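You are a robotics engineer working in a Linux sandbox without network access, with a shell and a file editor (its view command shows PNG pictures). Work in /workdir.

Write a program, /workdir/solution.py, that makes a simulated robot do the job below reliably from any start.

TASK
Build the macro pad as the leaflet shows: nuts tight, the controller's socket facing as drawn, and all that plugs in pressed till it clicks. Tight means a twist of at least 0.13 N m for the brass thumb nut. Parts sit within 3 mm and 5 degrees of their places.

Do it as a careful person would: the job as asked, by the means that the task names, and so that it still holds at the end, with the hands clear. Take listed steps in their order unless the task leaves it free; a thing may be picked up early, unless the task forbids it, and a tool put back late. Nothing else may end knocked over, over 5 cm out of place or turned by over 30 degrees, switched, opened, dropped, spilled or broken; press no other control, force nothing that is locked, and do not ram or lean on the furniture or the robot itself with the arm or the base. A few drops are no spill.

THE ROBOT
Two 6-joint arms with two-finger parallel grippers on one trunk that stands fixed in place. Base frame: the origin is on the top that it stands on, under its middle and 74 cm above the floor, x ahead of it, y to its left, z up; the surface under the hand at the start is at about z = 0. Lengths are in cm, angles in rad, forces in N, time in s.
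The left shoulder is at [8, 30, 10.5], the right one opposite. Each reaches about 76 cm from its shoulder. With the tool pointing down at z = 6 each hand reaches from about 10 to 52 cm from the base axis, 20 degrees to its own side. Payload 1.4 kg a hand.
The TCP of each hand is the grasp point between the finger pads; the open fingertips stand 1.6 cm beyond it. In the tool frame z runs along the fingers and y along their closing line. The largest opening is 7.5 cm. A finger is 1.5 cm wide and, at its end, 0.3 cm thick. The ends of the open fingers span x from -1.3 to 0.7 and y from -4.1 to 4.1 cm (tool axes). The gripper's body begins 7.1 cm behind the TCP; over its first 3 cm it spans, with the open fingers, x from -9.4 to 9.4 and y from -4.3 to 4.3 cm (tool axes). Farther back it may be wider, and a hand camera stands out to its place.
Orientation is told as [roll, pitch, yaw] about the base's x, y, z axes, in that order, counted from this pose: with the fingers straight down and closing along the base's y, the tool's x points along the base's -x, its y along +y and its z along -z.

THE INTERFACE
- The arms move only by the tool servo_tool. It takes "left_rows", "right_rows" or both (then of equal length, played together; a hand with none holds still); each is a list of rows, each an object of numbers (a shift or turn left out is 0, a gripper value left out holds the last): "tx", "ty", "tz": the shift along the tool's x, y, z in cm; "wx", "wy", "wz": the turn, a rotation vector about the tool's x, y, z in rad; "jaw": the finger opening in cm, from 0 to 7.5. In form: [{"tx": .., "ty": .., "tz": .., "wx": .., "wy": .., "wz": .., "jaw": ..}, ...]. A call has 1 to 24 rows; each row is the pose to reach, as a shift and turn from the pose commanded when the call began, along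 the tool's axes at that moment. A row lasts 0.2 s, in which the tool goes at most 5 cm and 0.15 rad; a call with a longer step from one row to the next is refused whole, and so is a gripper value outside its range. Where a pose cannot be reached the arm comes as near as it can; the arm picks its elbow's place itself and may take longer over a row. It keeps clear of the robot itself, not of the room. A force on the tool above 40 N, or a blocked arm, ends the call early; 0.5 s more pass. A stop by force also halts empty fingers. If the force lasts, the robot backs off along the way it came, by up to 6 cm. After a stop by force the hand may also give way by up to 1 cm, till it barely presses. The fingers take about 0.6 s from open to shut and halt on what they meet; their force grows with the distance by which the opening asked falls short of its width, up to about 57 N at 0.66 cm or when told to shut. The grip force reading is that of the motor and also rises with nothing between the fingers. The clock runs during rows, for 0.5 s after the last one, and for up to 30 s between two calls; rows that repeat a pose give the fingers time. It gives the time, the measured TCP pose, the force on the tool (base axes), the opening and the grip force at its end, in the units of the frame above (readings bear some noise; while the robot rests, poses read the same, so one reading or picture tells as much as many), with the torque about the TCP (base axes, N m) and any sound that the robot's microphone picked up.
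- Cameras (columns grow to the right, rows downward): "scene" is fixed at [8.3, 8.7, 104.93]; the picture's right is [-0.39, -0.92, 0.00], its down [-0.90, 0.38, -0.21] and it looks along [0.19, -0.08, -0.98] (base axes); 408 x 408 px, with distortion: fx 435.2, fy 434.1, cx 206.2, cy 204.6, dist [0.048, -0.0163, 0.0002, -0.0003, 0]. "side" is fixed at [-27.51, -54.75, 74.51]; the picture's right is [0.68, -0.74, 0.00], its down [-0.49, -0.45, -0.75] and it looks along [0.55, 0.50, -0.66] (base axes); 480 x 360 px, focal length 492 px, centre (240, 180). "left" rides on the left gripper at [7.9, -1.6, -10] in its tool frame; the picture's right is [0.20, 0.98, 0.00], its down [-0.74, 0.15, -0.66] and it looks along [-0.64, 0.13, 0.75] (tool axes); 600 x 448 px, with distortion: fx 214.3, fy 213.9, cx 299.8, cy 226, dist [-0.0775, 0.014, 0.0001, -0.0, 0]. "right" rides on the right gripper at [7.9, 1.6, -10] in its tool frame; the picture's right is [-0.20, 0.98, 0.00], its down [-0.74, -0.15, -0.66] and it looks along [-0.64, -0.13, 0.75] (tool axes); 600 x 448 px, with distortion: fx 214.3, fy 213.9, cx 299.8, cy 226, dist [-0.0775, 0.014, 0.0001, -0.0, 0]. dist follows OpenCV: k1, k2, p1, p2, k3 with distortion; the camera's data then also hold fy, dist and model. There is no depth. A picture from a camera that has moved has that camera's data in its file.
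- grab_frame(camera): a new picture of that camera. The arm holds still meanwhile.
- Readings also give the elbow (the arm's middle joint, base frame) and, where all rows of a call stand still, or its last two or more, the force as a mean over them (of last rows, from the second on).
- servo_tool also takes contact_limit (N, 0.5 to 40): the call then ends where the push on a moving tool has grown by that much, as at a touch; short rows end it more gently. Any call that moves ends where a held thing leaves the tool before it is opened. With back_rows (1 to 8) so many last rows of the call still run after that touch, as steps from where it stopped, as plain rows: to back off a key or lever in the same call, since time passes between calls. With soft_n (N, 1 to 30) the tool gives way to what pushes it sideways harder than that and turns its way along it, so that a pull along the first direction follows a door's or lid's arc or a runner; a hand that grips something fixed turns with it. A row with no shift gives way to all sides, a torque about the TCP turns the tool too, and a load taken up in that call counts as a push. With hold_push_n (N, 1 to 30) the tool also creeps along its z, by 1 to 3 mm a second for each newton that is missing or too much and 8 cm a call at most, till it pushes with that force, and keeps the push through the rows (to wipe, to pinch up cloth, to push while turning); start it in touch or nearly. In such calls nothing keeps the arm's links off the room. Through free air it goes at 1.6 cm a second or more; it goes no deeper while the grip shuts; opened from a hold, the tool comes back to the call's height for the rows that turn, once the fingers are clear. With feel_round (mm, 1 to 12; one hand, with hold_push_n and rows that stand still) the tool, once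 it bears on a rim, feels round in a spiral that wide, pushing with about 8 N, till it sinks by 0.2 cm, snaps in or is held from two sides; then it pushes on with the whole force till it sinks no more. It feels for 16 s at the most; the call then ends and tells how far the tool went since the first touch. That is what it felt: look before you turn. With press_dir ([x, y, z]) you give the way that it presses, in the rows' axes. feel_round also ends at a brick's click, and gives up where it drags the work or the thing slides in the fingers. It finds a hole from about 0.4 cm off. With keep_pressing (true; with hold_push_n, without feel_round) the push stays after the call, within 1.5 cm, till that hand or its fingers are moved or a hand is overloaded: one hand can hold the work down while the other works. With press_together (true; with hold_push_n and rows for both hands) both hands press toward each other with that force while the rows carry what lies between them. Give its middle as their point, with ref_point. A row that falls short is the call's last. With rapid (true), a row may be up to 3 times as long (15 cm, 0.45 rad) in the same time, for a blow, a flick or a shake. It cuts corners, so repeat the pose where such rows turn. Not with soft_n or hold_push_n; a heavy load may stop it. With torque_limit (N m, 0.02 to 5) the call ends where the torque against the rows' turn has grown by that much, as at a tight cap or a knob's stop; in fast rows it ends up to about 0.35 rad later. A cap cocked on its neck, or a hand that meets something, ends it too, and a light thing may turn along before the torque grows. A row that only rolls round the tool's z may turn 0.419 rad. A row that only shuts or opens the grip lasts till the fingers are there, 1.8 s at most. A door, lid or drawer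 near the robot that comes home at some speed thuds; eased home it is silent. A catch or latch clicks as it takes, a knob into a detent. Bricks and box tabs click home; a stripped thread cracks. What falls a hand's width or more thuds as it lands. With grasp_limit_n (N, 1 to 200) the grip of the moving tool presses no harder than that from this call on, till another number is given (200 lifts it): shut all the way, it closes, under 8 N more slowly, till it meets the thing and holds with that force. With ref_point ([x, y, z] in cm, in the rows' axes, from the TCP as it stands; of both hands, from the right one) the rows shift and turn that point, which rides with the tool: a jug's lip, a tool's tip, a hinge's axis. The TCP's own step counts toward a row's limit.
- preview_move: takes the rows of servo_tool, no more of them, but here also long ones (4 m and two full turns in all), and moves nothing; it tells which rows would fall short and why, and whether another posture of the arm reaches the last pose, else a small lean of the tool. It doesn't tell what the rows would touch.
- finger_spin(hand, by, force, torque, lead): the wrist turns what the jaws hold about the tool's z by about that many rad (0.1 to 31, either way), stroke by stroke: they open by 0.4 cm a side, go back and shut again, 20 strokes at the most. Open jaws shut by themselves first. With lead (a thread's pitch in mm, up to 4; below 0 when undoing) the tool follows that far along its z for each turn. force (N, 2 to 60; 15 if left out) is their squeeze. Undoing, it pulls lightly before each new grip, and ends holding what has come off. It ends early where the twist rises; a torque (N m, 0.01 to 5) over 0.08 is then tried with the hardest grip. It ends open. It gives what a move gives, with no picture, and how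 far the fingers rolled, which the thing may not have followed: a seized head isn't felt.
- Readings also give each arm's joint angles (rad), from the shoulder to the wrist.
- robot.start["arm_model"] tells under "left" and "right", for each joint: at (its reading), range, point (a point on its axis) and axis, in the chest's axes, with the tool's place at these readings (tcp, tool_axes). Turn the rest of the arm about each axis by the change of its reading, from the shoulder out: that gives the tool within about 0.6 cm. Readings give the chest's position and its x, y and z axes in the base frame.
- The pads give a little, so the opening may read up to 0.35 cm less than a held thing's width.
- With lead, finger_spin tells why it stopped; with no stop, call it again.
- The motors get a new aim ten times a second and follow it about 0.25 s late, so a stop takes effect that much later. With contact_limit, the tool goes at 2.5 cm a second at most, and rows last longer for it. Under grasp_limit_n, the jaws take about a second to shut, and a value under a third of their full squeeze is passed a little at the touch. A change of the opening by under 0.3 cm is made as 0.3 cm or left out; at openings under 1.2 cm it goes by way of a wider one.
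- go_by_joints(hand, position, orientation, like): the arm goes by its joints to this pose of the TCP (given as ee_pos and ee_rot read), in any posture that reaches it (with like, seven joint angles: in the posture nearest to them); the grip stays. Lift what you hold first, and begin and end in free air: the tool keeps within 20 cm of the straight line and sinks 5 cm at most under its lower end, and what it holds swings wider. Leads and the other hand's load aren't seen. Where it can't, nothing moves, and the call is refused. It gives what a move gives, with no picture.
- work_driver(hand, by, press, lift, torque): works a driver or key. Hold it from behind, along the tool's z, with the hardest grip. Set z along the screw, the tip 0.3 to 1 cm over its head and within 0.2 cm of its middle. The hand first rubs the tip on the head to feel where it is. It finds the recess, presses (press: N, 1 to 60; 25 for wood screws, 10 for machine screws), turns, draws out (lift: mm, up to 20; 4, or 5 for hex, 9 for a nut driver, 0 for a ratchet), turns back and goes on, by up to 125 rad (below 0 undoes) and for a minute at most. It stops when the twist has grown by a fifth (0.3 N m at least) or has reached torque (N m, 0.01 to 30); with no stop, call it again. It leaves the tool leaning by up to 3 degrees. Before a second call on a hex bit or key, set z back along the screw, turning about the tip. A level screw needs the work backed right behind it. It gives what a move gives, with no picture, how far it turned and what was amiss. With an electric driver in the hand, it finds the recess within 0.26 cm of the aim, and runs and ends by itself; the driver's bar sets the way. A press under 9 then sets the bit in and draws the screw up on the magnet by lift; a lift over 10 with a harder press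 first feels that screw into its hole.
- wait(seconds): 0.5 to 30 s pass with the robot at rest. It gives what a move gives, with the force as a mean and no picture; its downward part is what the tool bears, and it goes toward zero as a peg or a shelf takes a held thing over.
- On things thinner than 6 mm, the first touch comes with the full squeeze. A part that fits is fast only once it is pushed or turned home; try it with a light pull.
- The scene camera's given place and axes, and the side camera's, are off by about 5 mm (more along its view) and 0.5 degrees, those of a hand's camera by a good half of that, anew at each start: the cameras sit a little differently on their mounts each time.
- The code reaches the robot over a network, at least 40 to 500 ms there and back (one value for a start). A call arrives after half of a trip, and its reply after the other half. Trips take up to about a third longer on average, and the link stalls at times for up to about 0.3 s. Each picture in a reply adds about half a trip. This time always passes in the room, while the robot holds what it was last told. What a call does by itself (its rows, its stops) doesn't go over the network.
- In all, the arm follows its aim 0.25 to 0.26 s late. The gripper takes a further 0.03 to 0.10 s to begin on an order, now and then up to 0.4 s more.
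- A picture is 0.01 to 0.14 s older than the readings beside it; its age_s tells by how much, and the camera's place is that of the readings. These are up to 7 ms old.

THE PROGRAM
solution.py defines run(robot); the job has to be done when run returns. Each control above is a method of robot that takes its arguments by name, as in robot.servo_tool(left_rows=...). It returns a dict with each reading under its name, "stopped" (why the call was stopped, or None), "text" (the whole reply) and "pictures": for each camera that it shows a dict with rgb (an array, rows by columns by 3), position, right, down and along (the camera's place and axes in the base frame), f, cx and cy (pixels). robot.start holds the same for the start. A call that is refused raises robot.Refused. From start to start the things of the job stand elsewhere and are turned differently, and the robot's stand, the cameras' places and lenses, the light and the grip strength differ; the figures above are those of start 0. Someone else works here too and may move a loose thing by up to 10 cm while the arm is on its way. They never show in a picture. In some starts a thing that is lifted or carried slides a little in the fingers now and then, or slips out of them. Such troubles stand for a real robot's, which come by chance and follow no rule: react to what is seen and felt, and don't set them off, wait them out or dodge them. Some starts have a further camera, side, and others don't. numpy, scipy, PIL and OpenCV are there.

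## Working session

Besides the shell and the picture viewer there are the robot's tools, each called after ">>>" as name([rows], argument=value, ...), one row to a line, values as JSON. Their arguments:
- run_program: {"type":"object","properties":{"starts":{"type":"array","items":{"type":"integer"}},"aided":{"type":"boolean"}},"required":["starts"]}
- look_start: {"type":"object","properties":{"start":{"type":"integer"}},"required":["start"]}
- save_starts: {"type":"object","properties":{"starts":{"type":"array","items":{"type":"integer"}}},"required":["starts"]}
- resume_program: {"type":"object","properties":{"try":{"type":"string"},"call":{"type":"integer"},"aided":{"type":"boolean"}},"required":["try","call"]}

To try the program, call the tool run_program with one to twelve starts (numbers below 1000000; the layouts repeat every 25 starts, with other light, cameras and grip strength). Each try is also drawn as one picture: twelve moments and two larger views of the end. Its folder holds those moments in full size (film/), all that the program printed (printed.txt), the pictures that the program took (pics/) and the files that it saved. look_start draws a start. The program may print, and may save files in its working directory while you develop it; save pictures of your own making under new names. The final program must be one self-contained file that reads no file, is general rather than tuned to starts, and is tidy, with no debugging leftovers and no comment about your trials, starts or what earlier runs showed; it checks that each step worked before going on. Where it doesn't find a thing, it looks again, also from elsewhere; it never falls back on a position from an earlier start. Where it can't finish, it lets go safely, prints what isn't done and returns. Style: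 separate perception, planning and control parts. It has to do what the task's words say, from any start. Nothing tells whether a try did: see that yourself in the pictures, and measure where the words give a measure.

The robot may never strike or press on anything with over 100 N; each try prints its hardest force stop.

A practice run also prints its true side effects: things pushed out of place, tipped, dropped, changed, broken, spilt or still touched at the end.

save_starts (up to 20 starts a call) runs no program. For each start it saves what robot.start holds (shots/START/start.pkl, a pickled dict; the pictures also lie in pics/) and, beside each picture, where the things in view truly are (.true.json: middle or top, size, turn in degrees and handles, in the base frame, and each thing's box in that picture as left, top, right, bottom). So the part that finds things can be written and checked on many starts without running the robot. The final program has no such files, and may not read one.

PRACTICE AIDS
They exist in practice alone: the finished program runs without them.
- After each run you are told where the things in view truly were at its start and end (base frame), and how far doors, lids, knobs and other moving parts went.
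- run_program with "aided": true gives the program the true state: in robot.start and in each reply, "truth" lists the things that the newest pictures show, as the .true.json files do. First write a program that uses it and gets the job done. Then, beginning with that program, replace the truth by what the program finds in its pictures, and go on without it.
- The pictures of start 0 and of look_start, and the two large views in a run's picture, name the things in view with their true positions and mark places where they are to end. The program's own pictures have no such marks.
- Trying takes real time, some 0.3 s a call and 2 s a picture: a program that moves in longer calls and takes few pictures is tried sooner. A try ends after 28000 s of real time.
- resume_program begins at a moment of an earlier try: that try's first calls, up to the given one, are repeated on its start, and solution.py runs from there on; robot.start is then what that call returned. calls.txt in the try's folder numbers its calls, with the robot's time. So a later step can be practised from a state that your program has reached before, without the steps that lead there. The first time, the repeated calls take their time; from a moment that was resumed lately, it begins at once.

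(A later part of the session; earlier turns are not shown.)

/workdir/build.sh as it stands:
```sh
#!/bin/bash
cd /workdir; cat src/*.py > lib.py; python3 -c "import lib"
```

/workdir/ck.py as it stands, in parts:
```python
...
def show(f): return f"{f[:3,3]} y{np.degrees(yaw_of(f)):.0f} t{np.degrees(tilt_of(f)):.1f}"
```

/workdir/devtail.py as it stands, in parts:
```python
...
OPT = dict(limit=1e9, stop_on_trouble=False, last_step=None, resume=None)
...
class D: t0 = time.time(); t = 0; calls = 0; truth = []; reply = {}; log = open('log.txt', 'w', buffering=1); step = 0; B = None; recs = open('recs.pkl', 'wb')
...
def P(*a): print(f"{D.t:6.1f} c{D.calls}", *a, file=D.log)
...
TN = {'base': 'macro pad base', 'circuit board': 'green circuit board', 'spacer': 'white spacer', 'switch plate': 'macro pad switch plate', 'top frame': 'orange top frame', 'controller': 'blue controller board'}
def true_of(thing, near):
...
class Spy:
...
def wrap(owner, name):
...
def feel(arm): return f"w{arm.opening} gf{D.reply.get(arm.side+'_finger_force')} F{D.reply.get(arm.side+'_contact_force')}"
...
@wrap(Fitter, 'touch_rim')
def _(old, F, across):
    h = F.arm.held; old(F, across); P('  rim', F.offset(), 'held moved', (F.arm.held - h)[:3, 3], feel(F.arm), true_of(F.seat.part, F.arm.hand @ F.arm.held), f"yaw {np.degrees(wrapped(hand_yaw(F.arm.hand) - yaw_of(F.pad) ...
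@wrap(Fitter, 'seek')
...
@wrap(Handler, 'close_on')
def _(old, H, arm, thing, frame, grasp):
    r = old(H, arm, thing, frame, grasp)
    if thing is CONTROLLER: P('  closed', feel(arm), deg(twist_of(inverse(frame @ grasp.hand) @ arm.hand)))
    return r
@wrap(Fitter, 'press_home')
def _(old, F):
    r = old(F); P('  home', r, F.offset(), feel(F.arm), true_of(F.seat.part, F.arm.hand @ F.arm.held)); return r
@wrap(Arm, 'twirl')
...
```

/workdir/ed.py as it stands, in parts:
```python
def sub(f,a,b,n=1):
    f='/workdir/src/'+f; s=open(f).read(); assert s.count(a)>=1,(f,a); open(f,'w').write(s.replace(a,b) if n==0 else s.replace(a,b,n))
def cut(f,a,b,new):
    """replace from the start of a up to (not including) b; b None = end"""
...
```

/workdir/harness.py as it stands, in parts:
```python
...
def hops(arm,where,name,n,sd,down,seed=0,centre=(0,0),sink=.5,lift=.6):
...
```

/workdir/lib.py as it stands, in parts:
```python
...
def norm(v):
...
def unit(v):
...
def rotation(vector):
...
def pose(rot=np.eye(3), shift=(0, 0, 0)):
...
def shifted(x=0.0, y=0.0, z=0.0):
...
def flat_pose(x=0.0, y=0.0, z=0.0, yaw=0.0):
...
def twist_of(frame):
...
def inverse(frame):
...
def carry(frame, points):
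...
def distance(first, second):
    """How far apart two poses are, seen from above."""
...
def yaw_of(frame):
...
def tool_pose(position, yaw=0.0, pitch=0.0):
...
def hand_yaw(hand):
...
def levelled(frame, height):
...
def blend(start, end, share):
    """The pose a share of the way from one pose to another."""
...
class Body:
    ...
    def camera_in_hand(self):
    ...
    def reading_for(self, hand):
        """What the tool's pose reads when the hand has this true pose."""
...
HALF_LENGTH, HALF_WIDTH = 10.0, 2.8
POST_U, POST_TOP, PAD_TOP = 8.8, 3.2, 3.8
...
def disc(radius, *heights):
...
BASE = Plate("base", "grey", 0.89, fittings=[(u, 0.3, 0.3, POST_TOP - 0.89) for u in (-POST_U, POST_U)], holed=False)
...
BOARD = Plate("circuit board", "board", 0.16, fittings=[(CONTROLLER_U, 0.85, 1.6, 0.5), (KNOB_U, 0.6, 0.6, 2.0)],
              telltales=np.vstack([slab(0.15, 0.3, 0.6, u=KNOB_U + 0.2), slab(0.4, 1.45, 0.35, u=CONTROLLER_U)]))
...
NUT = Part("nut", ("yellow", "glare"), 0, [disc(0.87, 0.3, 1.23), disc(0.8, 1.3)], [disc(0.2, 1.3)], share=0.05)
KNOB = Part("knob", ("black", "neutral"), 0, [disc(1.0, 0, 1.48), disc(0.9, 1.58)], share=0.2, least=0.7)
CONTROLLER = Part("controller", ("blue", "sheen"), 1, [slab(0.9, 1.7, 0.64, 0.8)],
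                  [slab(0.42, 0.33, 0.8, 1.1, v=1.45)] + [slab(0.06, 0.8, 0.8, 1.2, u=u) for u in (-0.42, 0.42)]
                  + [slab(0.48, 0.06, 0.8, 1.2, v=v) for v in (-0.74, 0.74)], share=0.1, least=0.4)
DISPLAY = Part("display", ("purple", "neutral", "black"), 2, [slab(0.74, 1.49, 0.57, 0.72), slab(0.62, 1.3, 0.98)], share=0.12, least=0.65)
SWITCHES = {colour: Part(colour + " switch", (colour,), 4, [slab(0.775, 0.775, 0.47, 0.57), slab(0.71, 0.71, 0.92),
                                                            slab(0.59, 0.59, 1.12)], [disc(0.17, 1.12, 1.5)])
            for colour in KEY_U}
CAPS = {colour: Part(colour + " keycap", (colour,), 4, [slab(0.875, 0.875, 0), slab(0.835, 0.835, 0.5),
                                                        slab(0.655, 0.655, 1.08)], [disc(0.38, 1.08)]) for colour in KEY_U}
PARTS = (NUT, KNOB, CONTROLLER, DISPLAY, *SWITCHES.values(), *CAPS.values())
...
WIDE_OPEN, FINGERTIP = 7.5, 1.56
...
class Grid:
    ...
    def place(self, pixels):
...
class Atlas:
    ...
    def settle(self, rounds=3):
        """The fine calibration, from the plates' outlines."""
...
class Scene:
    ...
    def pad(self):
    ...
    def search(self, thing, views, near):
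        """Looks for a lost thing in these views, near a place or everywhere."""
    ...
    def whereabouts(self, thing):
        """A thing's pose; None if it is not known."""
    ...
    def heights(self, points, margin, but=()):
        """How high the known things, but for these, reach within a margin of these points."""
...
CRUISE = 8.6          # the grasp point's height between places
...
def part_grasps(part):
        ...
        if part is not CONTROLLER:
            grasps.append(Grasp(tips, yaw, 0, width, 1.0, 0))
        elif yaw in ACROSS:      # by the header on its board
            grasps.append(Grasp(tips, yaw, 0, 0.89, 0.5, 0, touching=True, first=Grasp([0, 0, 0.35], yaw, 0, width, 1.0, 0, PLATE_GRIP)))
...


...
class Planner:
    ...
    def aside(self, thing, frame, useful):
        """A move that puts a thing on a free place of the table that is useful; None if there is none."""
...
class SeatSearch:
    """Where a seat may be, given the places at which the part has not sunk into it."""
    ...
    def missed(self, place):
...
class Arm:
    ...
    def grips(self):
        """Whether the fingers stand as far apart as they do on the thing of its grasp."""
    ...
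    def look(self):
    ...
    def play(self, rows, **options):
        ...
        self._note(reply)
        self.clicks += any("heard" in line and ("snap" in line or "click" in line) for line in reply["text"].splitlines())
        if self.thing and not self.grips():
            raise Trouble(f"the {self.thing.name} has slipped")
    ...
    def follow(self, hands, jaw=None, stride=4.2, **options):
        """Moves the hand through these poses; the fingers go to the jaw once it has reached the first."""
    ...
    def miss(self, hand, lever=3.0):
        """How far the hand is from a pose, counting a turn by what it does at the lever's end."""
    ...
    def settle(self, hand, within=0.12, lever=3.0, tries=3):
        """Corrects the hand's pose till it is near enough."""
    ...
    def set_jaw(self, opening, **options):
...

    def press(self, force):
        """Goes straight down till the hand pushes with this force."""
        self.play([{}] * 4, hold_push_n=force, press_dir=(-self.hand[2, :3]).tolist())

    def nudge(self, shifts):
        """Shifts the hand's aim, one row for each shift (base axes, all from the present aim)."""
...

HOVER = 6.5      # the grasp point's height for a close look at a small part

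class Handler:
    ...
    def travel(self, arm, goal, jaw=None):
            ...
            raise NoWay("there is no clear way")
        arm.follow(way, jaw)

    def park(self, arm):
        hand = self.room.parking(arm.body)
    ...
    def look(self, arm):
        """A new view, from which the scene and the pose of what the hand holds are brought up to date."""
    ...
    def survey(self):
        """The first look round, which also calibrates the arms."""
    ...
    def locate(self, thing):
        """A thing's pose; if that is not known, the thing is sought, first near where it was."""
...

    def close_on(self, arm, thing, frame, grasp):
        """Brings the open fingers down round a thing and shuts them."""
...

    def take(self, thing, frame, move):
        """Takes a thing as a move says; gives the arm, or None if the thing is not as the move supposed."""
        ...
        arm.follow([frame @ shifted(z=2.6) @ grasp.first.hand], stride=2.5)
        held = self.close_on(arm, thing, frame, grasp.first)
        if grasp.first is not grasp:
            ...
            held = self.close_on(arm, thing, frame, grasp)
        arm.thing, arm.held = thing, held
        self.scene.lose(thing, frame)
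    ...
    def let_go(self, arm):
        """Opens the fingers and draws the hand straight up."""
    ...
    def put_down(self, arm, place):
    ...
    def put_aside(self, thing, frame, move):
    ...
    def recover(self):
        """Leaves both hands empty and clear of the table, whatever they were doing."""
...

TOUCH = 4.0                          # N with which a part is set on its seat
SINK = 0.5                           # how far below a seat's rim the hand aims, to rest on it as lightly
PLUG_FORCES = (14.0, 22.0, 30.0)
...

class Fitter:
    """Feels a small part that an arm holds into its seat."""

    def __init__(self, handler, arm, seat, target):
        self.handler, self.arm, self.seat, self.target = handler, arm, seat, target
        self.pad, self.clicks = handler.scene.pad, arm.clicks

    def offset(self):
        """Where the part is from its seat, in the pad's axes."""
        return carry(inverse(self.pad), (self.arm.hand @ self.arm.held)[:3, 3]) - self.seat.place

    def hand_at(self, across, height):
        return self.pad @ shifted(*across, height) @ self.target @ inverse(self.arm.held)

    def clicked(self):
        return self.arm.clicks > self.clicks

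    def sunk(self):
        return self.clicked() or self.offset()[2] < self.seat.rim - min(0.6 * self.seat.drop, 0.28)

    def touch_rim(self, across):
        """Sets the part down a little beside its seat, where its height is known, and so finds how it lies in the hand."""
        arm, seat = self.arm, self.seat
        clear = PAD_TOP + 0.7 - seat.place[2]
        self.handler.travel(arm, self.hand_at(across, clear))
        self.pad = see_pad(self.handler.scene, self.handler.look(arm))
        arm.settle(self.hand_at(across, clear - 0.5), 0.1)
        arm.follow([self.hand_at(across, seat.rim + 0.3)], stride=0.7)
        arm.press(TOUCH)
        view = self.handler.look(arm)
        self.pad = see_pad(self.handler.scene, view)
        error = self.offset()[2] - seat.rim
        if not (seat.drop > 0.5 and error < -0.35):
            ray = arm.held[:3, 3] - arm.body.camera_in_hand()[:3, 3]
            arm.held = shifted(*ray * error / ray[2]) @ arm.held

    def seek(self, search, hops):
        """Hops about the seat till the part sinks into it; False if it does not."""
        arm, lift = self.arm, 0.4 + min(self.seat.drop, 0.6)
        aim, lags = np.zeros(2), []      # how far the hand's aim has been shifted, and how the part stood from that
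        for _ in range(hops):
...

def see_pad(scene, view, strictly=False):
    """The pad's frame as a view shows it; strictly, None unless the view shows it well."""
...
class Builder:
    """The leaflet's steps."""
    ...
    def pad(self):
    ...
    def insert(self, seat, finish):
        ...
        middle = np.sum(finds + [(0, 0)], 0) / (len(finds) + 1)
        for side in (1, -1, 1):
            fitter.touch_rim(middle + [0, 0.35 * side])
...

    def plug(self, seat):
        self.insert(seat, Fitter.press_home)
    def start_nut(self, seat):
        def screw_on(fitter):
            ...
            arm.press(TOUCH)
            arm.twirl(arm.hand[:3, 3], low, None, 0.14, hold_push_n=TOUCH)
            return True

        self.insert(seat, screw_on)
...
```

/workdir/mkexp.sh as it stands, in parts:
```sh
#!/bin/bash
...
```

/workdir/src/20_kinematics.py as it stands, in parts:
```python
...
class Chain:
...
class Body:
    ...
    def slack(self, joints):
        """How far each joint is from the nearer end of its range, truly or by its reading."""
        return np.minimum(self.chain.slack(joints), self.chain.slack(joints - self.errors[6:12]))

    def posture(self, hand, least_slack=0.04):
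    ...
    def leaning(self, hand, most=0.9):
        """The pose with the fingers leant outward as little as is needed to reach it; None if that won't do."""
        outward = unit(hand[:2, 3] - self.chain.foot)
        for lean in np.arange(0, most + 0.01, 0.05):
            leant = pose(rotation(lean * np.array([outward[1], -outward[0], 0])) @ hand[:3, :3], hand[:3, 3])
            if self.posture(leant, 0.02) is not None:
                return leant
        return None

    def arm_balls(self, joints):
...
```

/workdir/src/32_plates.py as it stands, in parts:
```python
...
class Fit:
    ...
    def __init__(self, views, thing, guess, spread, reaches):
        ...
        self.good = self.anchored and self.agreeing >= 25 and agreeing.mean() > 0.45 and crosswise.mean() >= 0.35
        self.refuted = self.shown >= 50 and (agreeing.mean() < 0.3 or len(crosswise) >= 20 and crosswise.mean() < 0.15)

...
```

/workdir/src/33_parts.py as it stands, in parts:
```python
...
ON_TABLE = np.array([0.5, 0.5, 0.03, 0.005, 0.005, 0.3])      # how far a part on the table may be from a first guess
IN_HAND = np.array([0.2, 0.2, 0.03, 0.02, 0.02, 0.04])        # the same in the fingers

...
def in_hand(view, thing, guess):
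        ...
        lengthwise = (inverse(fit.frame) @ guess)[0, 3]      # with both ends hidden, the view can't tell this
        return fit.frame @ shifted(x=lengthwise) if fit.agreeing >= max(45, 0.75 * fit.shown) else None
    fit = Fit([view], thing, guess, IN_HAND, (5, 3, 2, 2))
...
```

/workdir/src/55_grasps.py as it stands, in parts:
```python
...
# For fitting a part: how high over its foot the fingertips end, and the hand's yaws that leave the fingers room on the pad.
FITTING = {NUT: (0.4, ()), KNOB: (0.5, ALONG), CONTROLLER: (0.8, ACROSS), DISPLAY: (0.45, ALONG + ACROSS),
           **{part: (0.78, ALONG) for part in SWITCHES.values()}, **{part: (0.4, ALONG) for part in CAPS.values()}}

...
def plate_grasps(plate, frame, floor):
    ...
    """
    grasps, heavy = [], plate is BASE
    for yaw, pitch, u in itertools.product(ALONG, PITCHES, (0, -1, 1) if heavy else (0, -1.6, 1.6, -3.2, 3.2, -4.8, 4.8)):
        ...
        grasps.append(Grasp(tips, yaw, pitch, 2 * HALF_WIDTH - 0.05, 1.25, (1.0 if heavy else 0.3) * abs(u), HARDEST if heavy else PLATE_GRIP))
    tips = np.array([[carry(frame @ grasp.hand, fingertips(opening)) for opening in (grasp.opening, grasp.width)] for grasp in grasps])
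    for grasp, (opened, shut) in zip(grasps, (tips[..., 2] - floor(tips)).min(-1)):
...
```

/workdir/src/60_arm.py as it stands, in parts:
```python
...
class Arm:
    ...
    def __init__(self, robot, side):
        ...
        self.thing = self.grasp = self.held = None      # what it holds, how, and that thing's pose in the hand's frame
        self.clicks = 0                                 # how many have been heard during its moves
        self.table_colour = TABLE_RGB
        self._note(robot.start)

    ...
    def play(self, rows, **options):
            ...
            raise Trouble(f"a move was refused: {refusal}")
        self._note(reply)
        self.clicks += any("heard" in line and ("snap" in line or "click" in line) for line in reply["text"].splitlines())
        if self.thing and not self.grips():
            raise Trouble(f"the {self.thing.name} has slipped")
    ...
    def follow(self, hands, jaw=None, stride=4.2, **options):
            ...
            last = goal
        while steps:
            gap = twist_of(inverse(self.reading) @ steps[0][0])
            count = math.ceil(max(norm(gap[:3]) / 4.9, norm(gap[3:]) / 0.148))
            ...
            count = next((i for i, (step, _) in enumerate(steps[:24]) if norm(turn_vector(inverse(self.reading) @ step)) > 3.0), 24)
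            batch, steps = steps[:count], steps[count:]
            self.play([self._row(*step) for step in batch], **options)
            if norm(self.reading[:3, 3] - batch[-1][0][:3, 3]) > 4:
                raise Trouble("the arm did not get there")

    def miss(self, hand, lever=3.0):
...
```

```bash
cd /workdir; cat ed.py; cat > tmp/e1.py <<'E'
import sys; sys.path.insert(0,'/workdir')
from ed import *
sub('20_kinematics.py','''        return np.minimum(self.chain.slack(joints), self.chain.slack(joints - self.errors[6:12]))
''','''        true, read = self.chain.slack(joints), joints - self.errors[6:12]
        if true.min() < 0.35:
            read = read - self.errors[12:18] * self.loads(joints)
        return np.minimum(true, self.chain.slack(read))
''')
sub('20_kinematics.py','''        """The pose with the fingers leant outward as little as is needed to reach it; None if that won't do."""
        outward = unit(hand[:2, 3] - self.chain.foot)
        for lean in np.arange(0, most + 0.01, 0.05):
            leant = pose(rotation(lean * np.array([outward[1], -outward[0], 0])) @ hand[:3, :3], hand[:3, 3])
            if self.posture(leant, 0.02) is not None:
                return leant
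        return None
''','''        """The pose with the fingers leant outward as little as is needed to reach it with ease; None if that won't do."""
        outward, best, ease = unit(hand[:2, 3] - self.chain.foot), None, 0.02
        for lean in np.arange(0, most + 0.01, 0.05):
            leant = pose(rotation(lean * np.array([outward[1], -outward[0], 0])) @ hand[:3, :3], hand[:3, 3])
            joints = self.chain.solve(leant)
            slack = -1.0 if joints is None else self.slack(joints).min()
            if slack > 0.06:
                return leant
            if slack > ease + 0.005:
                best, ease = leant, slack
        return best
''')
sub('32_plates.py','''(agreeing.mean() < 0.3 or len(crosswise) >= 20 and crosswise.mean() < 0.15)''','''agreeing.mean() < (0.3 if self.anchored else 0.55)''')
sub('33_parts.py','''IN_HAND = np.array([0.2, 0.2, 0.03, 0.02, 0.02, 0.04])        # the same in the fingers''','''IN_HAND = np.array([0.2, 0.2, 0.03, 0.001, 0.001, 0.001])     # the same in the fingers, which square it up''')
sub('33_parts.py','max(45, 0.75 * fit.shown)','max(45, 0.6 * fit.shown)')
sub('60_arm.py','''        self.clicks = 0                                 # how many have been heard during its moves
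''','''        self.clicks = 0                                 # how many have been heard during its moves
        self.fell_short = False                         # whether its last move ended at a row that was out of reach
''')
sub('60_arm.py','''        self._note(reply)
        self.clicks +=''','''        self._note(reply)
        self.fell_short = "out of reach" in reply["text"]
        self.clicks +=''')
sub('60_arm.py','''        while steps:
            gap = twist_of(inverse(self.reading) @ steps[0][0])''','''        shortfalls = 0
        while steps:
            gap = twist_of(inverse(self.reading) @ steps[0][0])''')
sub('60_arm.py','''            batch, steps = steps[:count], steps[count:]
            self.play([self._row(*step) for step in batch], **options)
            if norm(self.reading[:3, 3] - batch[-1][0][:3, 3]) > 4:
                raise Trouble("the arm did not get there")
''','''            self.play([self._row(*step) for step in steps[:count]], **options)
            misses = [norm(twist_of(inverse(self.reading) @ step) * [1, 1, 1, 5, 5, 5]) for step, _ in steps[:count]]
            reached = np.argmin(misses) if self.fell_short else len(misses) - 1
            steps, shortfalls = steps[reached + 1:], shortfalls + self.fell_short
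            if misses[reached] > 4.5 or shortfalls > 12:
                raise Trouble("the arm did not get there")
''')
E
python3 tmp/e1.py; python3 - <<'E'
import json,glob
for f in glob.glob('/workdir/shots/20/*/*scene.true.json')+glob.glob('/workdir/shots/20/*scene.true.json'):
    t=json.load(open(f)); print(str(t)[:1500])
E
ls shots/20 shots/20/pics runs/035_start20 | head -50
```

```text
def sub(f,a,b,n=1):
    f='/workdir/src/'+f; s=open(f).read(); assert s.count(a)>=1,(f,a); open(f,'w').write(s.replace(a,b) if n==0 else s.replace(a,b,n))
def cut(f,a,b,new):
    """replace from the start of a up to (not including) b; b None = end"""
    f='/workdir/src/'+f; s=open(f).read(); i=s.index(a); j=s.index(b,i+1) if b else len(s); open(f,'w').write(s[:i]+new+s[j:])
{'time_s': 0.0, 'things': [{'name': 'macro pad base', 'centre': [24.1, -41.6, 1.6], 'size': [20.0, 5.6, 3.2], 'yaw': -94.0, 'tilt': 0, 'foot_top_z': [0.0, 3.2], 'box': [169, 227, 225, 279]}, {'name': 'cork sheet', 'centre': [39.0, -43.3, 1.3], 'size': [20.0, 5.6, 0.2], 'yaw': -91.0, 'tilt': 0, 'foot_top_z': [1.2, 1.4], 'box': [221, 219, 284, 260]}, {'name': 'green circuit board', 'centre': [24.9, -74.1, 1.8], 'size': [20.0, 5.6, 2.1], 'yaw': -176.0, 'tilt': 15, 'foot_top_z': [0.0, 3.5]}, {'name': 'white spacer', 'centre': [39.6, -66.5, 1.3], 'size': [20.0, 5.6, 0.2], 'yaw': -90.0, 'tilt': 0, 'foot_top_z': [1.2, 1.4], 'box': [278, 260, 312, 278]}, {'name': 'macro pad switch plate', 'centre': [23.4, -19.6, 1.4], 'size': [20.0, 5.6, 0.3], 'yaw': -83.0, 'tilt': 0, 'foot_top_z': [1.2, 1.5], 'box': [130, 200, 182, 232]}, {'name': 'orange top frame', 'centre': [43.1, -18.9, 0.8], 'size': [20.0, 5.6, 0.3], 'yaw': -90.0, 'tilt': 14, 'foot_top_z': [0.0, 1.7], 'box': [191, 189, 239, 214]}, {'name': 'brass thumb nut', 'centre':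 [12.2, -56.3, 0.7], 'size': [1.8, 1.8, 1.3], 'yaw': 109.0, 'tilt': 0, 'foot_top_z': [0.0, 1.3], 'box': [173, 299, 183, 309]}, {'name': 'brass thumb nut', 'centre': [32.1, -22.0, 0.7], 'size': [1.8, 1.8, 1.3], 'yaw': 145.0, 'tilt': 0, 'foot_top_z': [0.0, 1.3], 'box': [183, 210, 189, 217]}, {'name': 'blue controller board', 'centre': [31.4, -45.7, 0.6], 'size': [1.8, 3.5, 1.2], 'yaw': -81.0, 'tilt': 0, 'foot_top_z': [0.0, 1.2], 'box': [222, 248, 237, 257]}, {'name':
runs/035_start20:
calls.txt
film
film.png
log.txt
pics
printed.txt
recs.pkl
solution.py
step01.pkl.gz
step02.pkl.gz
step03.pkl.gz

shots/20:
pics
start.pkl

shots/20/pics:
000_left.json
000_left.png
000_left.true.json
000_right.json
000_right.png
000_right.true.json
000_scene.json
000_scene.png
000_scene.true.json
000_side.json
000_side.png
000_side.true.json
```

View /workdir/runs/035_start20/film.png

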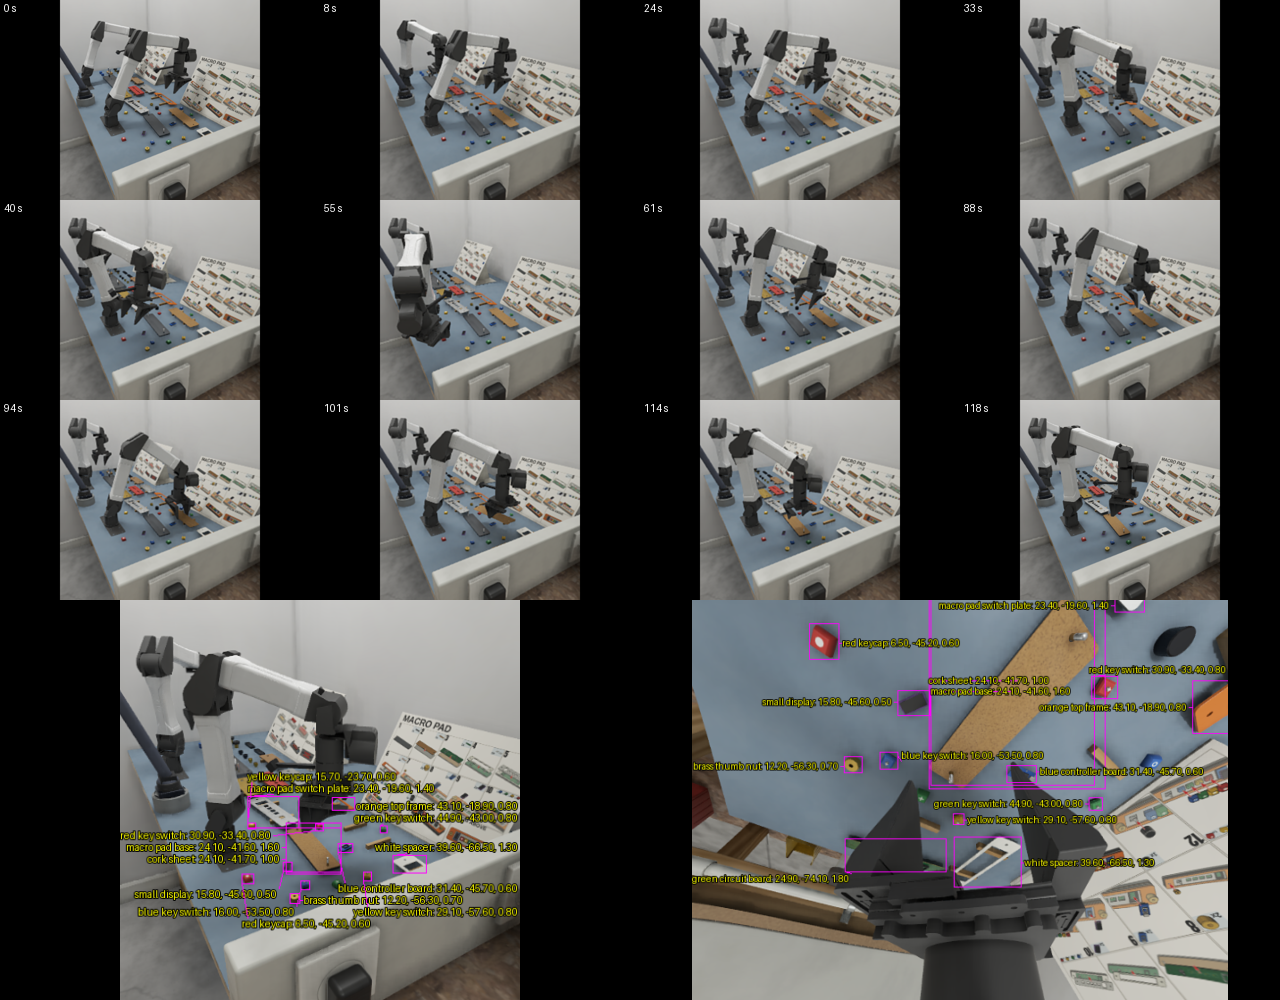

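```bash
cd /workdir; cat > tmp/e2.py <<'E'
import sys; sys.path.insert(0,'/workdir')
from ed import *
cut('55_grasps.py','''    grasps, heavy = [], plate is BASE''','''    tips = np.array([[carry(frame @ grasp.hand''','''    grasps, heavy, lean = [], plate is BASE, math.asin(frame[2, 1])
    for yaw, pitch, u, roll in itertools.product(ALONG, PITCHES, (0, -1, 1) if heavy else (0, -1.6, 1.6, -3.2, 3.2, -4.8, 4.8),
                                                 (0, -lean) if abs(lean) > 0.1 and not heavy else (0,)):
        tips = (PLATE_BITE + HALF_WIDTH * abs(math.sin(roll))) * tool_pose([0, 0, 0], yaw, pitch)[:3, 2]
        grasps.append(Grasp(tips, yaw, pitch, 2 * HALF_WIDTH * math.cos(roll) - 0.05, 1.25, (1.0 if heavy else 0.3) * abs(u) + 8 * abs(roll),
                            HARDEST if heavy else PLATE_GRIP))
        grasps[-1].hand = pose(rotation([roll, 0, 0]), [u, 0, -plate.thickness / 2]) @ grasps[-1].hand
''')
sub('55_grasps.py','''DISPLAY: (0.45, ALONG + ACROSS),
           **{part: (0.78, ALONG) for part in SWITCHES.values()}, **{part: (0.4, ALONG) for part in CAPS.values()}}''','''DISPLAY: (0.32, ACROSS),
           **{part: (0.84, ALONG) for part in SWITCHES.values()}, **{part: (0.35, ALONG) for part in CAPS.values()}}''')
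E
python3 tmp/e2.py; ./build.sh; cat ck.py; cat > tmp/t20.py <<'E'
import sys; sys.path.insert(0,'/workdir')
from ck import *
B=load('035_start20',3); S=B.scene; f=S.marks[BOARD].frame; print(show(f), S.table_end, f[:3,:3])
t=time.time(); L=B.planner.stack_landings(BOARD,S.pad)
for m in B.planner.ranked(BOARD,f,lambda b,g:[(0,None)])[:6]: print(m.cost,m.body.side,show(f@m.grasp.hand), m.grasp.hand[:3,3], m.grasp.touching)
m,fin=B.planner.next_move(BOARD,f,L); print(m and (m.cost,show(m.target)),fin,time.time()-t)
E
python3 tmp/t20.py
```

```text
from rec import *
import lib, gzip, time
def load(run, step):
    class U(pickle.Unpickler):
        def persistent_load(self, k): return None if k == 'robot' else NAMED[k]
        def find_class(self, m, n): return getattr(lib,n) if isinstance(getattr(lib,n.split('.')[0],None), type) and '.' not in n else super().find_class(m, n)
    return U(gzip.open(f'/workdir/runs/{run}/'+(f'step{step:02}' if step!='last' else 'last')+'.pkl.gz')).load()
def show(f): return f"{f[:3,3]} y{np.degrees(yaw_of(f)):.0f} t{np.degrees(tilt_of(f)):.1f}"
[ 24.88 -74.01   0.79] y-177 t15.3 -81.0 [[-1.    0.06  0.01]
 [-0.06 -0.96 -0.26]
 [-0.   -0.26  0.96]]
3.749197082614482 right [ 24.88 -74.14   1.56] y3 t179.9 [ 0.   -0.08  0.78] True
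4.258239861504077 right [ 23.28 -74.23   1.56] y3 t179.9 [ 1.6  -0.08  0.78] True
4.352802236602697 right [ 26.48 -74.04   1.56] y3 t179.9 [-1.6  -0.08  0.77] True
4.753905700124843 right [ 28.08 -73.94   1.56] y3 t179.9 [-3.2  -0.08  0.77] True
4.856277876455776 right [ 21.69 -74.33   1.56] y3 t179.9 [ 3.2  -0.08  0.79] True
5.202317962978844 right [ 29.67 -73.84   1.56] y3 t179.9 [-4.8  -0.08  0.77] True
(np.float64(3.749197082614482), '[0.   0.   1.25] y0 t0.0') True 0.883836030960083
```

```bash
cd /workdir; cat runs/0[23]*/log.txt | grep -o "heard[^']*" | sort | uniq -c; for d in runs/035_start{8,12,19}; do grep -E "=====|rim|seek|home|TROUB" $d/log.txt | sed -n '/===== 22/,$p' | cut -c1-400; done; grep -E "=====|rim|seek|TROUB" runs/03[0-4]*/log.txt | grep -A3 "start the" | cut -c1-260 | head -40
```

```text
      1 heard: pop
     59 heard: snap
      1 heard: snap, snap
1123.7 c751 ===== 22 plug in the knob (real 2710 s, cpu 42)
1144.3 c767   rim [-0.08  0.28  1.05] held moved [ 0.01  0.   -0.02] w1.87 gf55.1 F[1.5, 0.8, 4.6] true ? yaw -179
1149.1 c769   seek True 2 [-0.07 -0.05  0.97] [-0.   -0.17  0.37]
1153.4 c772   home True [-0.02 -0.1   0.1 ] w1.87 gf54.8 F[0.8, 0.2, 5.6] true ?
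1149.7 c777 ===== 22 plug in the knob (real 2512 s, cpu 46)
1167.9 c795   rim [0.11 0.39 1.05] held moved [-0.01 -0.    0.01] w1.89 gf56.6 F[-0.9, -0.6, 5.9] true ? yaw 0
1172.7 c797   seek True 2 [0.04 0.03 1.01] [ 0.08 -0.05  0.49]
1177.0 c800   home True [ 0.11 -0.06  0.13] w1.89 gf56.5 F[-1.9, -0.7, 3.5] true ?
 958.6 c720 ===== 22 plug in the knob (real 1907 s, cpu 45)
 996.5 c753   rim [0.01 0.36 1.05] held moved [ 0.01  0.   -0.01] w1.87 gf58.5 F[0.7, -1.1, 5.6] true ? yaw -0
1001.2 c755   seek True 2 [ 0.07 -0.04  0.92] [ 0.05 -0.1   0.54]
1005.4 c758   home True [ 0.09 -0.07  0.09] w1.85 gf58.3 F[-0.8, -0.5, 1.9] true ?
runs/031_start0/log.txt: 328.4 c215 ===== 8 start the first nut (real 455 s, cpu 35)
runs/031_start0/log.txt: 358.3 c233   rim [0.05 0.14 0.64] held moved [ 0.   -0.03 -0.02] w1.62 gf56.8 F[0.4, -0.4, 0.9] true-bel [-0.09 -0.05  0.02] dy-0 tilt1 yaw 98
runs/031_start0/log.txt: 358.3 c233   seek True 0
runs/031_start0/log.txt: 366.3 c237 ===== 9 tighten the first nut (real 530 s, cpu 36)
--
runs/031_start12/log.txt: 283.7 c194 ===== 8 start the first nut (real 376 s, cpu 30)
runs/031_start12/log.txt: 306.8 c210   rim [-0.01  0.35  1.15] held moved [ 0.02 -0.04 -0.03] w1.66 gf56.5 F[-0.8, 0.4, 4.4] true-bel [ 0.01 -0.08  0.06] dy0 tilt1 yaw -138
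runs/031_start12/log.txt: 309.1 c211   seek True 1 [-0.02 -0.07  0.75]
runs/031_start12/log.txt: 318.2 c215 ===== 9 tighten the first nut (real 454 s, cpu 30)
runs/031_start12/log.txt: 458.1 c291 ===== 10 start the second nut (real 802 s, cpu 32)
runs/031_start12/log.txt: 473.0 c298 TROUBLE the hand does not get to the nut ['start_nut', 'insert', 'fetch', 'put_aside', 'take']
runs/031_start12/log.txt: 519.4 c335   rim [0.04 0.26 1.15] held moved [-0.01  0.03 -0.01] w1.63 gf55.8 F[-0.6, 0.6, 5.3] true-bel [-0.02 -0.03 -0.04] dy0 tilt0 yaw 178
runs/031_start12/log.txt: 521.7 c336   seek True 1 [-0.02 -0.05  0.82]
--
runs/033_start1/log.txt: 461.1 c220 ===== 8 start the first nut (real 564 s, cpu 31)
runs/033_start1/log.txt: 496.4 c239   rim [-0.11  0.43  1.15] held moved [ 0.01 -0.01 -0.04] w1.68 gf52.6 F[1.3, -0.2, 6.4] true-bel [-0.29  0.16 -0.05] dy-0 tilt1 yaw -49
runs/033_start1/log.txt: 499.5 c240   seek True 1 [-0.03  0.01  0.77]
runs/033_start1/log.txt: 509.6 c244 ===== 9 tighten the first nut (real 657 s, cpu 33)
runs/033_start1/log.txt: 683.7 c323 ===== 10 start the second nut (real 1056 s, cpu 34)
runs/033_start1/log.txt: 709.8 c341   rim [-0.03  0.37  1.15] held moved [ 0.    0.04 -0.03] w1.68 gf52.7 F[-0.2, 1.1, 5.9] true-bel [-0.21 -0.05 -0.11] dy-0 tilt0 yaw -4
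runs/033_start1/log.txt: 713.0 c342   seek True 1 [-0.07  0.07  0.64]
runs/033_start1/log.txt: 723.5 c346 ===== 11 tighten the second nut (real 1119 s, cpu 35)
--
runs/033_start16/log.txt: 411.9 c310 ===== 8 start the first nut (real 609 s, cpu 31)
runs/033_start16/log.txt: 464.9 c347   rim [-0.09  0.25  1.15] held moved [-0.03 -0.02  0.03] w1.63 gf60.3 F[0.6, -1.0, 5.1] true-bel [-0.15  0.05  0.13] dy-0 tilt0 yaw -69
runs/033_start16/log.txt: 475.5 c352   seek True 5 [0.01 0.11 1.15] [-0.06 -0.1   1.16] [ 0.15 -0.04  1.04] [ 0.   -0.11  1.14] [ 0.14 -0.01  0.82]
runs/033_start16/log.txt: 484.6 c356 ===== 9 tighten the first nut (real 753 s, cpu 33)
runs/033_start16/log.txt: 629.4 c439 ===== 10 start the second nut (real 1126 s, cpu 34)
runs/033_start16/log.txt: 633.8 c442 TROUBLE the arm did not get there ['insert', 'fetch', 'put_aside', 'take', 'follow']
runs/033_start16/log.txt: 644.0 c454 TROUBLE the fingers have missed the nut ['start_nut', 'insert', 'fetch', 'put_aside', 'take']
runs/033_start16/log.txt: 649.4 c460 TROUBLE the arm did not get there ['insert', 'fetch', 'take', 'travel', 'follow']
--
runs/033_start17/log.txt: 314.2 c212 ===== 8 start the first nut (real 421 s, cpu 30)
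runs/033_start17/log.txt: 337.1 c230   rim [-0.03  0.36  1.15] held moved [-0.05 -0.04  0.05] w1.67 gf58.1 F[-0.7, -0.4, 5.8] true-bel [0.02 0.23 0.13] dy-0 tilt0 yaw -41
runs/033_start17/log.txt: 345.2 c234   seek True 4 [-0.04  0.05  1.05] [-0.01  0.07  0.89] [-0.02 -0.16  1.15] [ 0.09 -0.    0.68]
runs/033_start17/log.txt: 353.6 c238 ===== 9 tighten the first nut (real 518 s, cpu 30)
runs/033_start17/log.txt: 489.9 c314 ===== 10 start the second nut (real 876 s, cpu 32)
runs/033_start17/log.txt: 495.6 c319 TROUBLE something beside the nut is in the fingers' way ['attempt', 'start_nut', 'insert', 'fetch', 'take']
runs/033_start17/log.txt: 508.2 c328 TROUBLE something beside the nut is in the fingers' way ['attempt', 'start_nut', 'insert', 'fetch', 'take']
runs/033_start17/log.txt: 517.0 c338 TROUBLE something beside the nut is in the fingers' way ['attempt', 'start_nut', 'insert', 'fetch', 'take']
```

```bash
cd /workdir; grep -B6 -A5 -E "heard: (pop|snap, snap)" runs/0[23]*/log.txt | cut -c1-260
```

```text
runs/035_start1/log.txt- 861.0 c456   pad 156/156 good=True [-0.02 -0.    0.01 -0.06]
runs/035_start1/log.txt- 868.9 c462   in hand ok 11/13 [-0.17 -0.   -0.01  0.26 -0.14 -1.6 ] true-bel [-0.2   0.05  0.07] dy-3 tilt6
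runs/035_start1/log.txt- 868.9 c462   pad 134/134 good=True [-0.07  0.01  0.01 -0.16]
runs/035_start1/log.txt- 868.9 c462   rim [0.28 0.16 0.5 ] held moved [-0.12  0.01 -0.09] w1.44 gf52.9 F[0.8, 0.3, 5.8] true-bel [-0.19  0.1  -0.01] dy-3 tilt6 yaw 0
runs/035_start1/log.txt- 876.9 c465   seek True 3 [0.05 0.09 0.3 ] [ 0.08 -0.08  0.42] [0.1  0.12 0.27]
runs/035_start1/log.txt- 880.6 c467    ! ['heard: snap']
runs/035_start1/log.txt: 882.5 c468    ! ['heard: pop']
runs/035_start1/log.txt- 882.5 c468   home True [0.05 0.09 0.08] w1.44 gf53.2 F[-1.5, 1.3, 3.1] true-bel [-0.25  0.12  0.01] dy-1 tilt4
runs/035_start1/log.txt- 885.6 c470 ===== 18 plug in the red keycap (real 1753 s, cpu 33)
runs/035_start1/log.txt- 885.6 c470 take red keycap [ 15.83 -10.48   0.  ] y-37 t0.0 right cost 0.3 yaw 0 at [0.   0.   1.96] pitch 0 fit=True touch=False
runs/035_start1/log.txt- 890.9 c472   confirm [-0.12 -0.01  0.    0.    0.   -0.67] true-bel [-0.13  0.01  0.06] dy-0 tilt0 [np.float64(0.99)]
runs/035_start1/log.txt- 904.1 c482   in hand ok 17/17 [-0.07 -0.01  0.01 -0.22  0.02  1.36] true-bel [-0.16  0.15  0.03] dy0 tilt1
--
runs/035_start1/log.txt-1121.6 c605   in hand NO 11/18 [ 0.    0.    0.01  0.03 -0.02 -0.44] true ?
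runs/035_start1/log.txt-1121.6 c605   pad 129/146 good=True [-0.01  0.05  0.02  0.02]
runs/035_start1/log.txt-1128.1 c610   in hand NO 11/18 [ 0.01  0.    0.01  0.04 -0.02 -0.47] true ?
runs/035_start1/log.txt-1128.1 c610   pad 121/134 good=True [-0.01  0.03  0.02  0.03]
runs/035_start1/log.txt-1128.1 c610   rim [ 0.3  -0.45  0.33] held moved [-0.14 -0.03  0.21] w1.68 gf52.7 F[0.6, 0.1, 4.3] true ? yaw 0
runs/035_start1/log.txt-1131.5 c611   seek True 1 [0.09 0.1  0.12]
runs/035_start1/log.txt:1133.2 c612    ! ['heard: snap, snap']
runs/035_start1/log.txt-1135.0 c613   home True [ 0.12  0.04 -0.09] w1.68 gf53.1 F[-0.4, 0.5, 3.4] true ?
runs/035_start1/log.txt-1138.0 c615 ===== 22 plug in the knob (real 2255 s, cpu 41)
runs/035_start1/log.txt-1138.0 c615 take knob [ 50.77 -65.51   0.  ] y8 t0.0 right cost 4.5 yaw 0 at [-1.    0.    1.88] pitch 40 fit=False touch=False
runs/035_start1/log.txt-1144.2 c617   confirm [ 0.51 -0.06  0.    0.    0.   -0.  ] true ? [np.float64(0.88), np.float64(0.72)]
runs/035_start1/log.txt-1158.5 c628   in hand ok 20/20 [ 0.39 -0.04 -0.29  0.13 -1.15 -0.23] true ?
```

```bash
cd /workdir; cat > tmp/e3.py <<'E'
import sys; sys.path.insert(0,'/workdir')
from ed import *
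sub('60_arm.py','''        self.clicks += any("heard" in line and ("snap" in line or "click" in line) for line in reply["text"].splitlines())
''','''        heard = " ".join(line for line in reply["text"].splitlines() if "heard" in line)
        self.clicks += heard.count("snap") + heard.count("click") - heard.count("pop")
''')
sub('60_arm.py','''# how many have been heard during its moves''','''# how many were heard during its moves, less the pops that undo one''')
sub('60_arm.py','''    def press(self, force):
        """Goes straight down till the hand pushes with this force."""
        self.play([{}] * 4, hold_push_n=force, press_dir=(-self.hand[2, :3]).tolist())
''','''    def press(self, force, twist=0.0):
        """Goes straight down till the hand pushes with this force, twisting to and fro meanwhile."""
        rows = [{"wz": twist * way} for way in (0, 1, 1, -1, -1, 0)] if twist else [{}] * 4
        self.play(rows, hold_push_n=force, press_dir=(-self.hand[2, :3]).tolist())
''')
sub('65_handler.py','''        arm.follow(way, jaw)

    def park''','''        arm.follow(way, jaw, stride=2.4 if arm.thing in PARTS else 4.2)

    def park''')
cut('65_handler.py','    def close_on(','    def take(','''    def close_on(self, arm, thing, frame, grasp, rise):
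        """Brings the open fingers down round a thing from a little above it and shuts them; gives its pose in the hand."""
        hand, near = (frame @ shifted(z=height) @ grasp.hand for height in (0, rise))
        arm.follow([near], stride=2.0)
        arm.settle(near, 0.1)
        if arm.miss(near) > 0.5:
            raise Trouble(f"the hand does not get to the {thing.name}")
        if abs(arm.opening - grasp.opening) > 0.3:
            arm.set_jaw(grasp.opening)
        arm.grasp = grasp
        arm.follow([hand], stride=0.7)
        for allowed in (1.0, 0.45, 0.45):
            if arm.hand[2, 3] > hand[2, 3] + allowed:
                raise Trouble(f"something beside the {thing.name} is in the fingers' way")
            arm.settle(hand, 0.12 if grasp.touching else 0.09, tries=1)
        if grasp.touching:
            arm.press(2)
        if GENTLE and thing in PARTS:
            arm.set_jaw(0, grasp_limit_n=GENTLE)
        arm.set_jaw(0, grasp_limit_n=grasp.force)
        if not arm.grips():
            raise Trouble(f"the fingers have missed the {thing.name}")
        held = inverse(grasp.hand)
        held[[0, 2], 3] = (inverse(arm.hand) @ frame)[[0, 2], 3]
        return held

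''')
cut('65_handler.py','''        held = self.close_on(arm, thing, frame, grasp.first)''','''        arm.thing, arm.held = thing, held''','''        held = self.close_on(arm, thing, frame, grasp.first, 1.4)
        on_flange = grasp.fitting and thing in SWITCHES.values() and arm.opening > grasp.width + 0.06
        if grasp.first is not grasp or on_flange:
            frame = levelled(arm.hand @ held, 0.22 * on_flange)
            arm.set_jaw(opening, grasp_limit_n=HARDEST)
            held = self.close_on(arm, thing, frame, grasp, 0.7)
''')
sub('65_handler.py','''HOVER = 6.5 ''','''GENTLE = 7.0     # N with which the fingers first meet a small part
HOVER = 6.5 ''')
sub('55_grasps.py','''            grasps.append(Grasp(tips, yaw, 0, width, 1.0, 0))
''','''            flange = 0.09 * (part in SWITCHES.values())      # a switch is held above it
            grasps.append(Grasp(tips, yaw, 0, width - flange, 1.0 + flange, 0))
''')
cut('70_job.py','class Fitter','def see_pad','''class Fitter:
    """Feels a small part that an arm holds into its seat."""

    def __init__(self, handler, arm, seat, target):
        self.handler, self.arm, self.seat, self.target = handler, arm, seat, target
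        self.pad, self.clicks = handler.scene.pad, arm.clicks
        self.heights = []      # at which the part has come to rest on the rim

    def offset(self):
        """Where the part is from its seat, in the pad's axes."""
        return carry(inverse(self.pad), (self.arm.hand @ self.arm.held)[:3, 3]) - self.seat.place

    def hand_at(self, across, height, yaw):
        return self.pad @ shifted(*across, height) @ self.target @ flat_pose(yaw=yaw) @ inverse(self.arm.held)

    def clicked(self):
        return self.arm.clicks > self.clicks

    def depth(self):
        """How far the part is below the rim."""
        return max(self.seat.rim, np.median(self.heights)) - self.offset()[2]

    def sunk(self):
        return self.clicked() or self.depth() > min(0.6 * self.seat.drop, 0.28)

    def touch_rim(self, across, yaw):
        """Sets the part down a little beside its seat, where its height is known, and so finds how it lies in the hand."""
        arm, seat = self.arm, self.seat
        clear = PAD_TOP + 0.7 - seat.place[2]
        self.handler.travel(arm, self.hand_at(across, clear, yaw))
        self.pad = see_pad(self.handler.scene, self.handler.look(arm))
        arm.settle(self.hand_at(across, clear - 0.5, yaw), 0.12, 7.0)
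        arm.follow([self.hand_at(across, seat.rim + 0.3, yaw)], stride=0.7)
        arm.press(TOUCH)
        self.pad = see_pad(self.handler.scene, self.handler.look(arm))
        error = self.offset()[2] - seat.rim
        if not (seat.drop > 0.5 and error < -0.35):
            ray = arm.held[:3, 3] - arm.body.camera_in_hand()[:3, 3]
            arm.held = shifted(*ray * error / ray[2]) @ arm.held
        self.heights = [seat.rim]

    def work_in(self):
        """Coaxes a part that has caught in its seat's mouth to sink."""
        if self.seat.part is KNOB:
            self.arm.nudge(list(disc(0.45, 0)[::3]) + [(0, 0, 0)])
        elif self.depth() > 0.07:
            self.arm.press(FIRM, twist=0.07)
            if not self.sunk():
                self.arm.press(TOUCH)

    def seek(self, search, hops):
        """Hops about the seat till the part sinks into it; False if it does not."""
        arm, lift = self.arm, 0.4 + min(self.seat.drop, 0.6)
        aim, lags = np.zeros(2), []      # how far the hand's aim has been shifted, and how the part stood from that
        for _ in range(hops):
            if self.sunk():
                break
            search.missed(self.offset()[:2])
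            lags.append(self.offset()[:2] - aim)
            shift = search.best() - np.mean(lags[1:][-3:] or lags, 0) - aim
            aim, across = aim + shift, self.pad[:2, :2] @ shift
            arm.nudge([(0, 0, SINK + lift)] + [(*across, z) for z in (SINK + lift, SINK + lift - 0.1, SINK, SINK / 2, 0, 0)])
            if self.depth() < 0.07:
                self.heights.append(self.offset()[2])
            if not self.sunk():
                self.work_in()
        return self.sunk()

    def press(self):
        """Presses ever harder till there is a click, and eases off."""
        for force in PLUG_FORCES:
            if not self.clicked():
                self.arm.press(force)
        self.arm.press(2)

    def press_home(self):
        """Presses the part till it clicks, and lets it go; False, with the part in the hand again, if it does not click.

        A part that is askew in the fingers jams or pops out again, so then it is pressed on its top.
        """
        arm, part, grasp, frame = self.arm, self.seat.part, self.arm.grasp, levelled(self.arm.hand @ self.arm.held, 0)
        self.press()
        self.handler.let_go(arm)
        if not self.clicked():
            frame = shifted(z=self.seat.place[2] + self.seat.rim - self.seat.drop) @ frame
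            above = tool_pose(carry(frame, [0, 0, part.top + FINGERTIP + 0.4]), yaw_of(frame) + grasp.yaw)
            arm.set_jaw(0.6)
            arm.settle(above, 0.08, tries=4)
            self.press()
            arm.follow([shifted(z=0.6) @ above])
        if not self.clicked():
            arm.thing, arm.held = part, self.handler.close_on(arm, part, frame, grasp, part.top + 0.3)
        return self.clicked()


''')
sub('70_job.py','''TOUCH = 4.0                          # N with which a part is set on its seat''','''TOUCH, FIRM = 4.0, 9.0               # N with which a part is set on its seat, and worked into its mouth''')
cut('70_job.py','''        for side in (1, -1, 1):''','''    def plug(''','''        for side, yaw in ((1, 0.0), (-1, 0.035), (1, -0.035)):
            fitter.touch_rim(middle + [0, 0.35 * side], yaw)
            if fitter.seek(SeatSearch(middle), 14):
                found = fitter.offset()[:2]
                if finish(fitter):
                    return finds.append(found)
        raise Trouble(f"the {seat.part.name} does not go into its seat")

''')
sub('70_job.py','''hold_push_n=TOUCH)
            return True''','''hold_push_n=TOUCH)
            self.handler.let_go(arm)
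            return True''')
E
python3 tmp/e3.py; python3 - <<'E'
s=open('/workdir/devtail.py').read()
s=s.replace("def _(old, F, across):\n    h = F.arm.held; old(F, across);","def _(old, F, across, yaw):\n    h = F.arm.held; old(F, across, yaw);")
s=s.replace("""def _(old, H, arm, thing, frame, grasp):
    r = old(H, arm, thing, frame, grasp)
    if thing is CONTROLLER:""","""def _(old, H, arm, thing, frame, grasp, rise):
    r = old(H, arm, thing, frame, grasp, rise)
    if thing in PARTS:""")
s=s.replace("""@wrap(Fitter, 'press_home')
def _(old, F):
    r = old(F); P('  home', r,""","""@wrap(Fitter, 'work_in')
def _(old, F):
    c = D.calls; old(F)
    if D.calls > c: D.hops.append(f'W{F.offset()[2]:.2f}')
@wrap(Fitter, 'press')
def _(old, F):
    old(F); r = F.clicked(); P('  home' if F.arm.thing else '  TOP', r,""")
open('/workdir/devtail.py','w').write(s)
E
./build.sh; grep -n "FINGERTIP =" lib.py
```

```text
472:WIDE_OPEN, FINGERTIP = 7.5, 1.56
```

```bash
cd /workdir && cat > tmp/exp2.py <<'E'
def run(robot):
  global GENTLE
  spy = Spy(robot); start = int(os.getcwd().split('start')[-1].split('/')[0]); OPT['limit'] = 900
  try:
    if start == 4:
        D.B = B = Builder(spy); H = B.handler; H.survey()
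        def verbose(old, arm, rows, **k):
            r = old(arm, rows, **k); P('    play', len(rows), show(arm.hand), 'J', D.reply[arm.side + '_joint angles'], feel(arm)); return r
        wrap(Arm, 'play')(verbose)
        for _ in range(3):
            try:
                H.recover(); f = H.locate(KNOB); H.put_aside(KNOB, f, B.planner.aside(KNOB, f, lambda p: True))
                if distance(H.locate(KNOB), f) > 3: break
            except Trouble: pass
        return
    D.B = B = Builder(spy); H = B.handler; H.survey(); S = B.scene
    for rep in range(4):
      for part in (DISPLAY, SWITCHES['red']):
        GENTLE = (0, 7)[(rep + start) % 2]
        try:
            H.recover(); f = H.locate(part); B.planner.tried.clear()
            m = B.planner.ranked(part, f, lambda b, g: [(0, None)] if g.fitting and (part is not DISPLAY or g.yaw in ACROSS) else [])
            if not m or m[0].cost > 2.5:
                H.put_aside(part, f, B.planner.aside(part, f, lambda p: True)); continue
            arm = H.take(part, f, m[0])
            if arm:
                P('TILT', part.name, GENTLE, arm.opening, true_of(part, arm.hand @ arm.held)); H.put_down(arm, levelled(f, 0))
        except Trouble: pass
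    rng = np.random.default_rng(start); GENTLE = 7
    for part in [DISPLAY, CONTROLLER, NUT, KNOB, SWITCHES['blue'], CAPS['red'], SWITCHES['green'], CAPS['yellow'], SWITCHES['yellow'], CAPS['blue']]:
        try:
            H.recover(); f = S.whereabouts(part)
            if f is None: continue
            m = B.planner.ranked(part, f, lambda b, g: [(0, None)] if g.fitting else [])
            if not m or m[0].cost > 2.5: continue
            arm = H.take(part, f, m[0])
            if not arm: continue
            away = arm.hand[:2, 3] - arm.body.chain.foot; b = math.atan2(away[1], away[0]); b2 = b - np.sign(b + 1e-3) * 0.45
            goal = tool_pose([*(arm.body.chain.foot + 28 * np.array([math.cos(b2), math.sin(b2)])), CRUISE], hand_yaw(arm.hand) + b2 - b)
            arm.follow([shifted(z=CRUISE - arm.hand[2, 3]) @ arm.hand]); n = max(int(distance(goal, arm.hand) / 2.4), 4)
            rows = [arm._row(arm.body.reading_for(blend(arm.hand, goal, (i + 1) / n)), 3.5 if i >= n - 4 else None) for i in range(n)]
            arm.thing = arm.grasp = None; arm.play(rows); H.look(arm)
            n = TN.get(part.name, part.name.replace(' switch', ' key switch'))
            P('DROP', part.name, [(t['centre'], t['tilt']) for t in D.truth if n in t['name']], arm.hand[:2, 3])
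        except Trouble: pass
  except BaseException: P('EXCEPTION', traceback.format_exc())
  finally: P('end real', time.time() - D.t0)
E
./mkexp.sh < tmp/exp2.py; (for i in $(seq 1 12); do sleep 60; free -m | sed -n 2p; uptime; done > tmp/mem.txt 2>&1 &)
```

```text
(no output)
```

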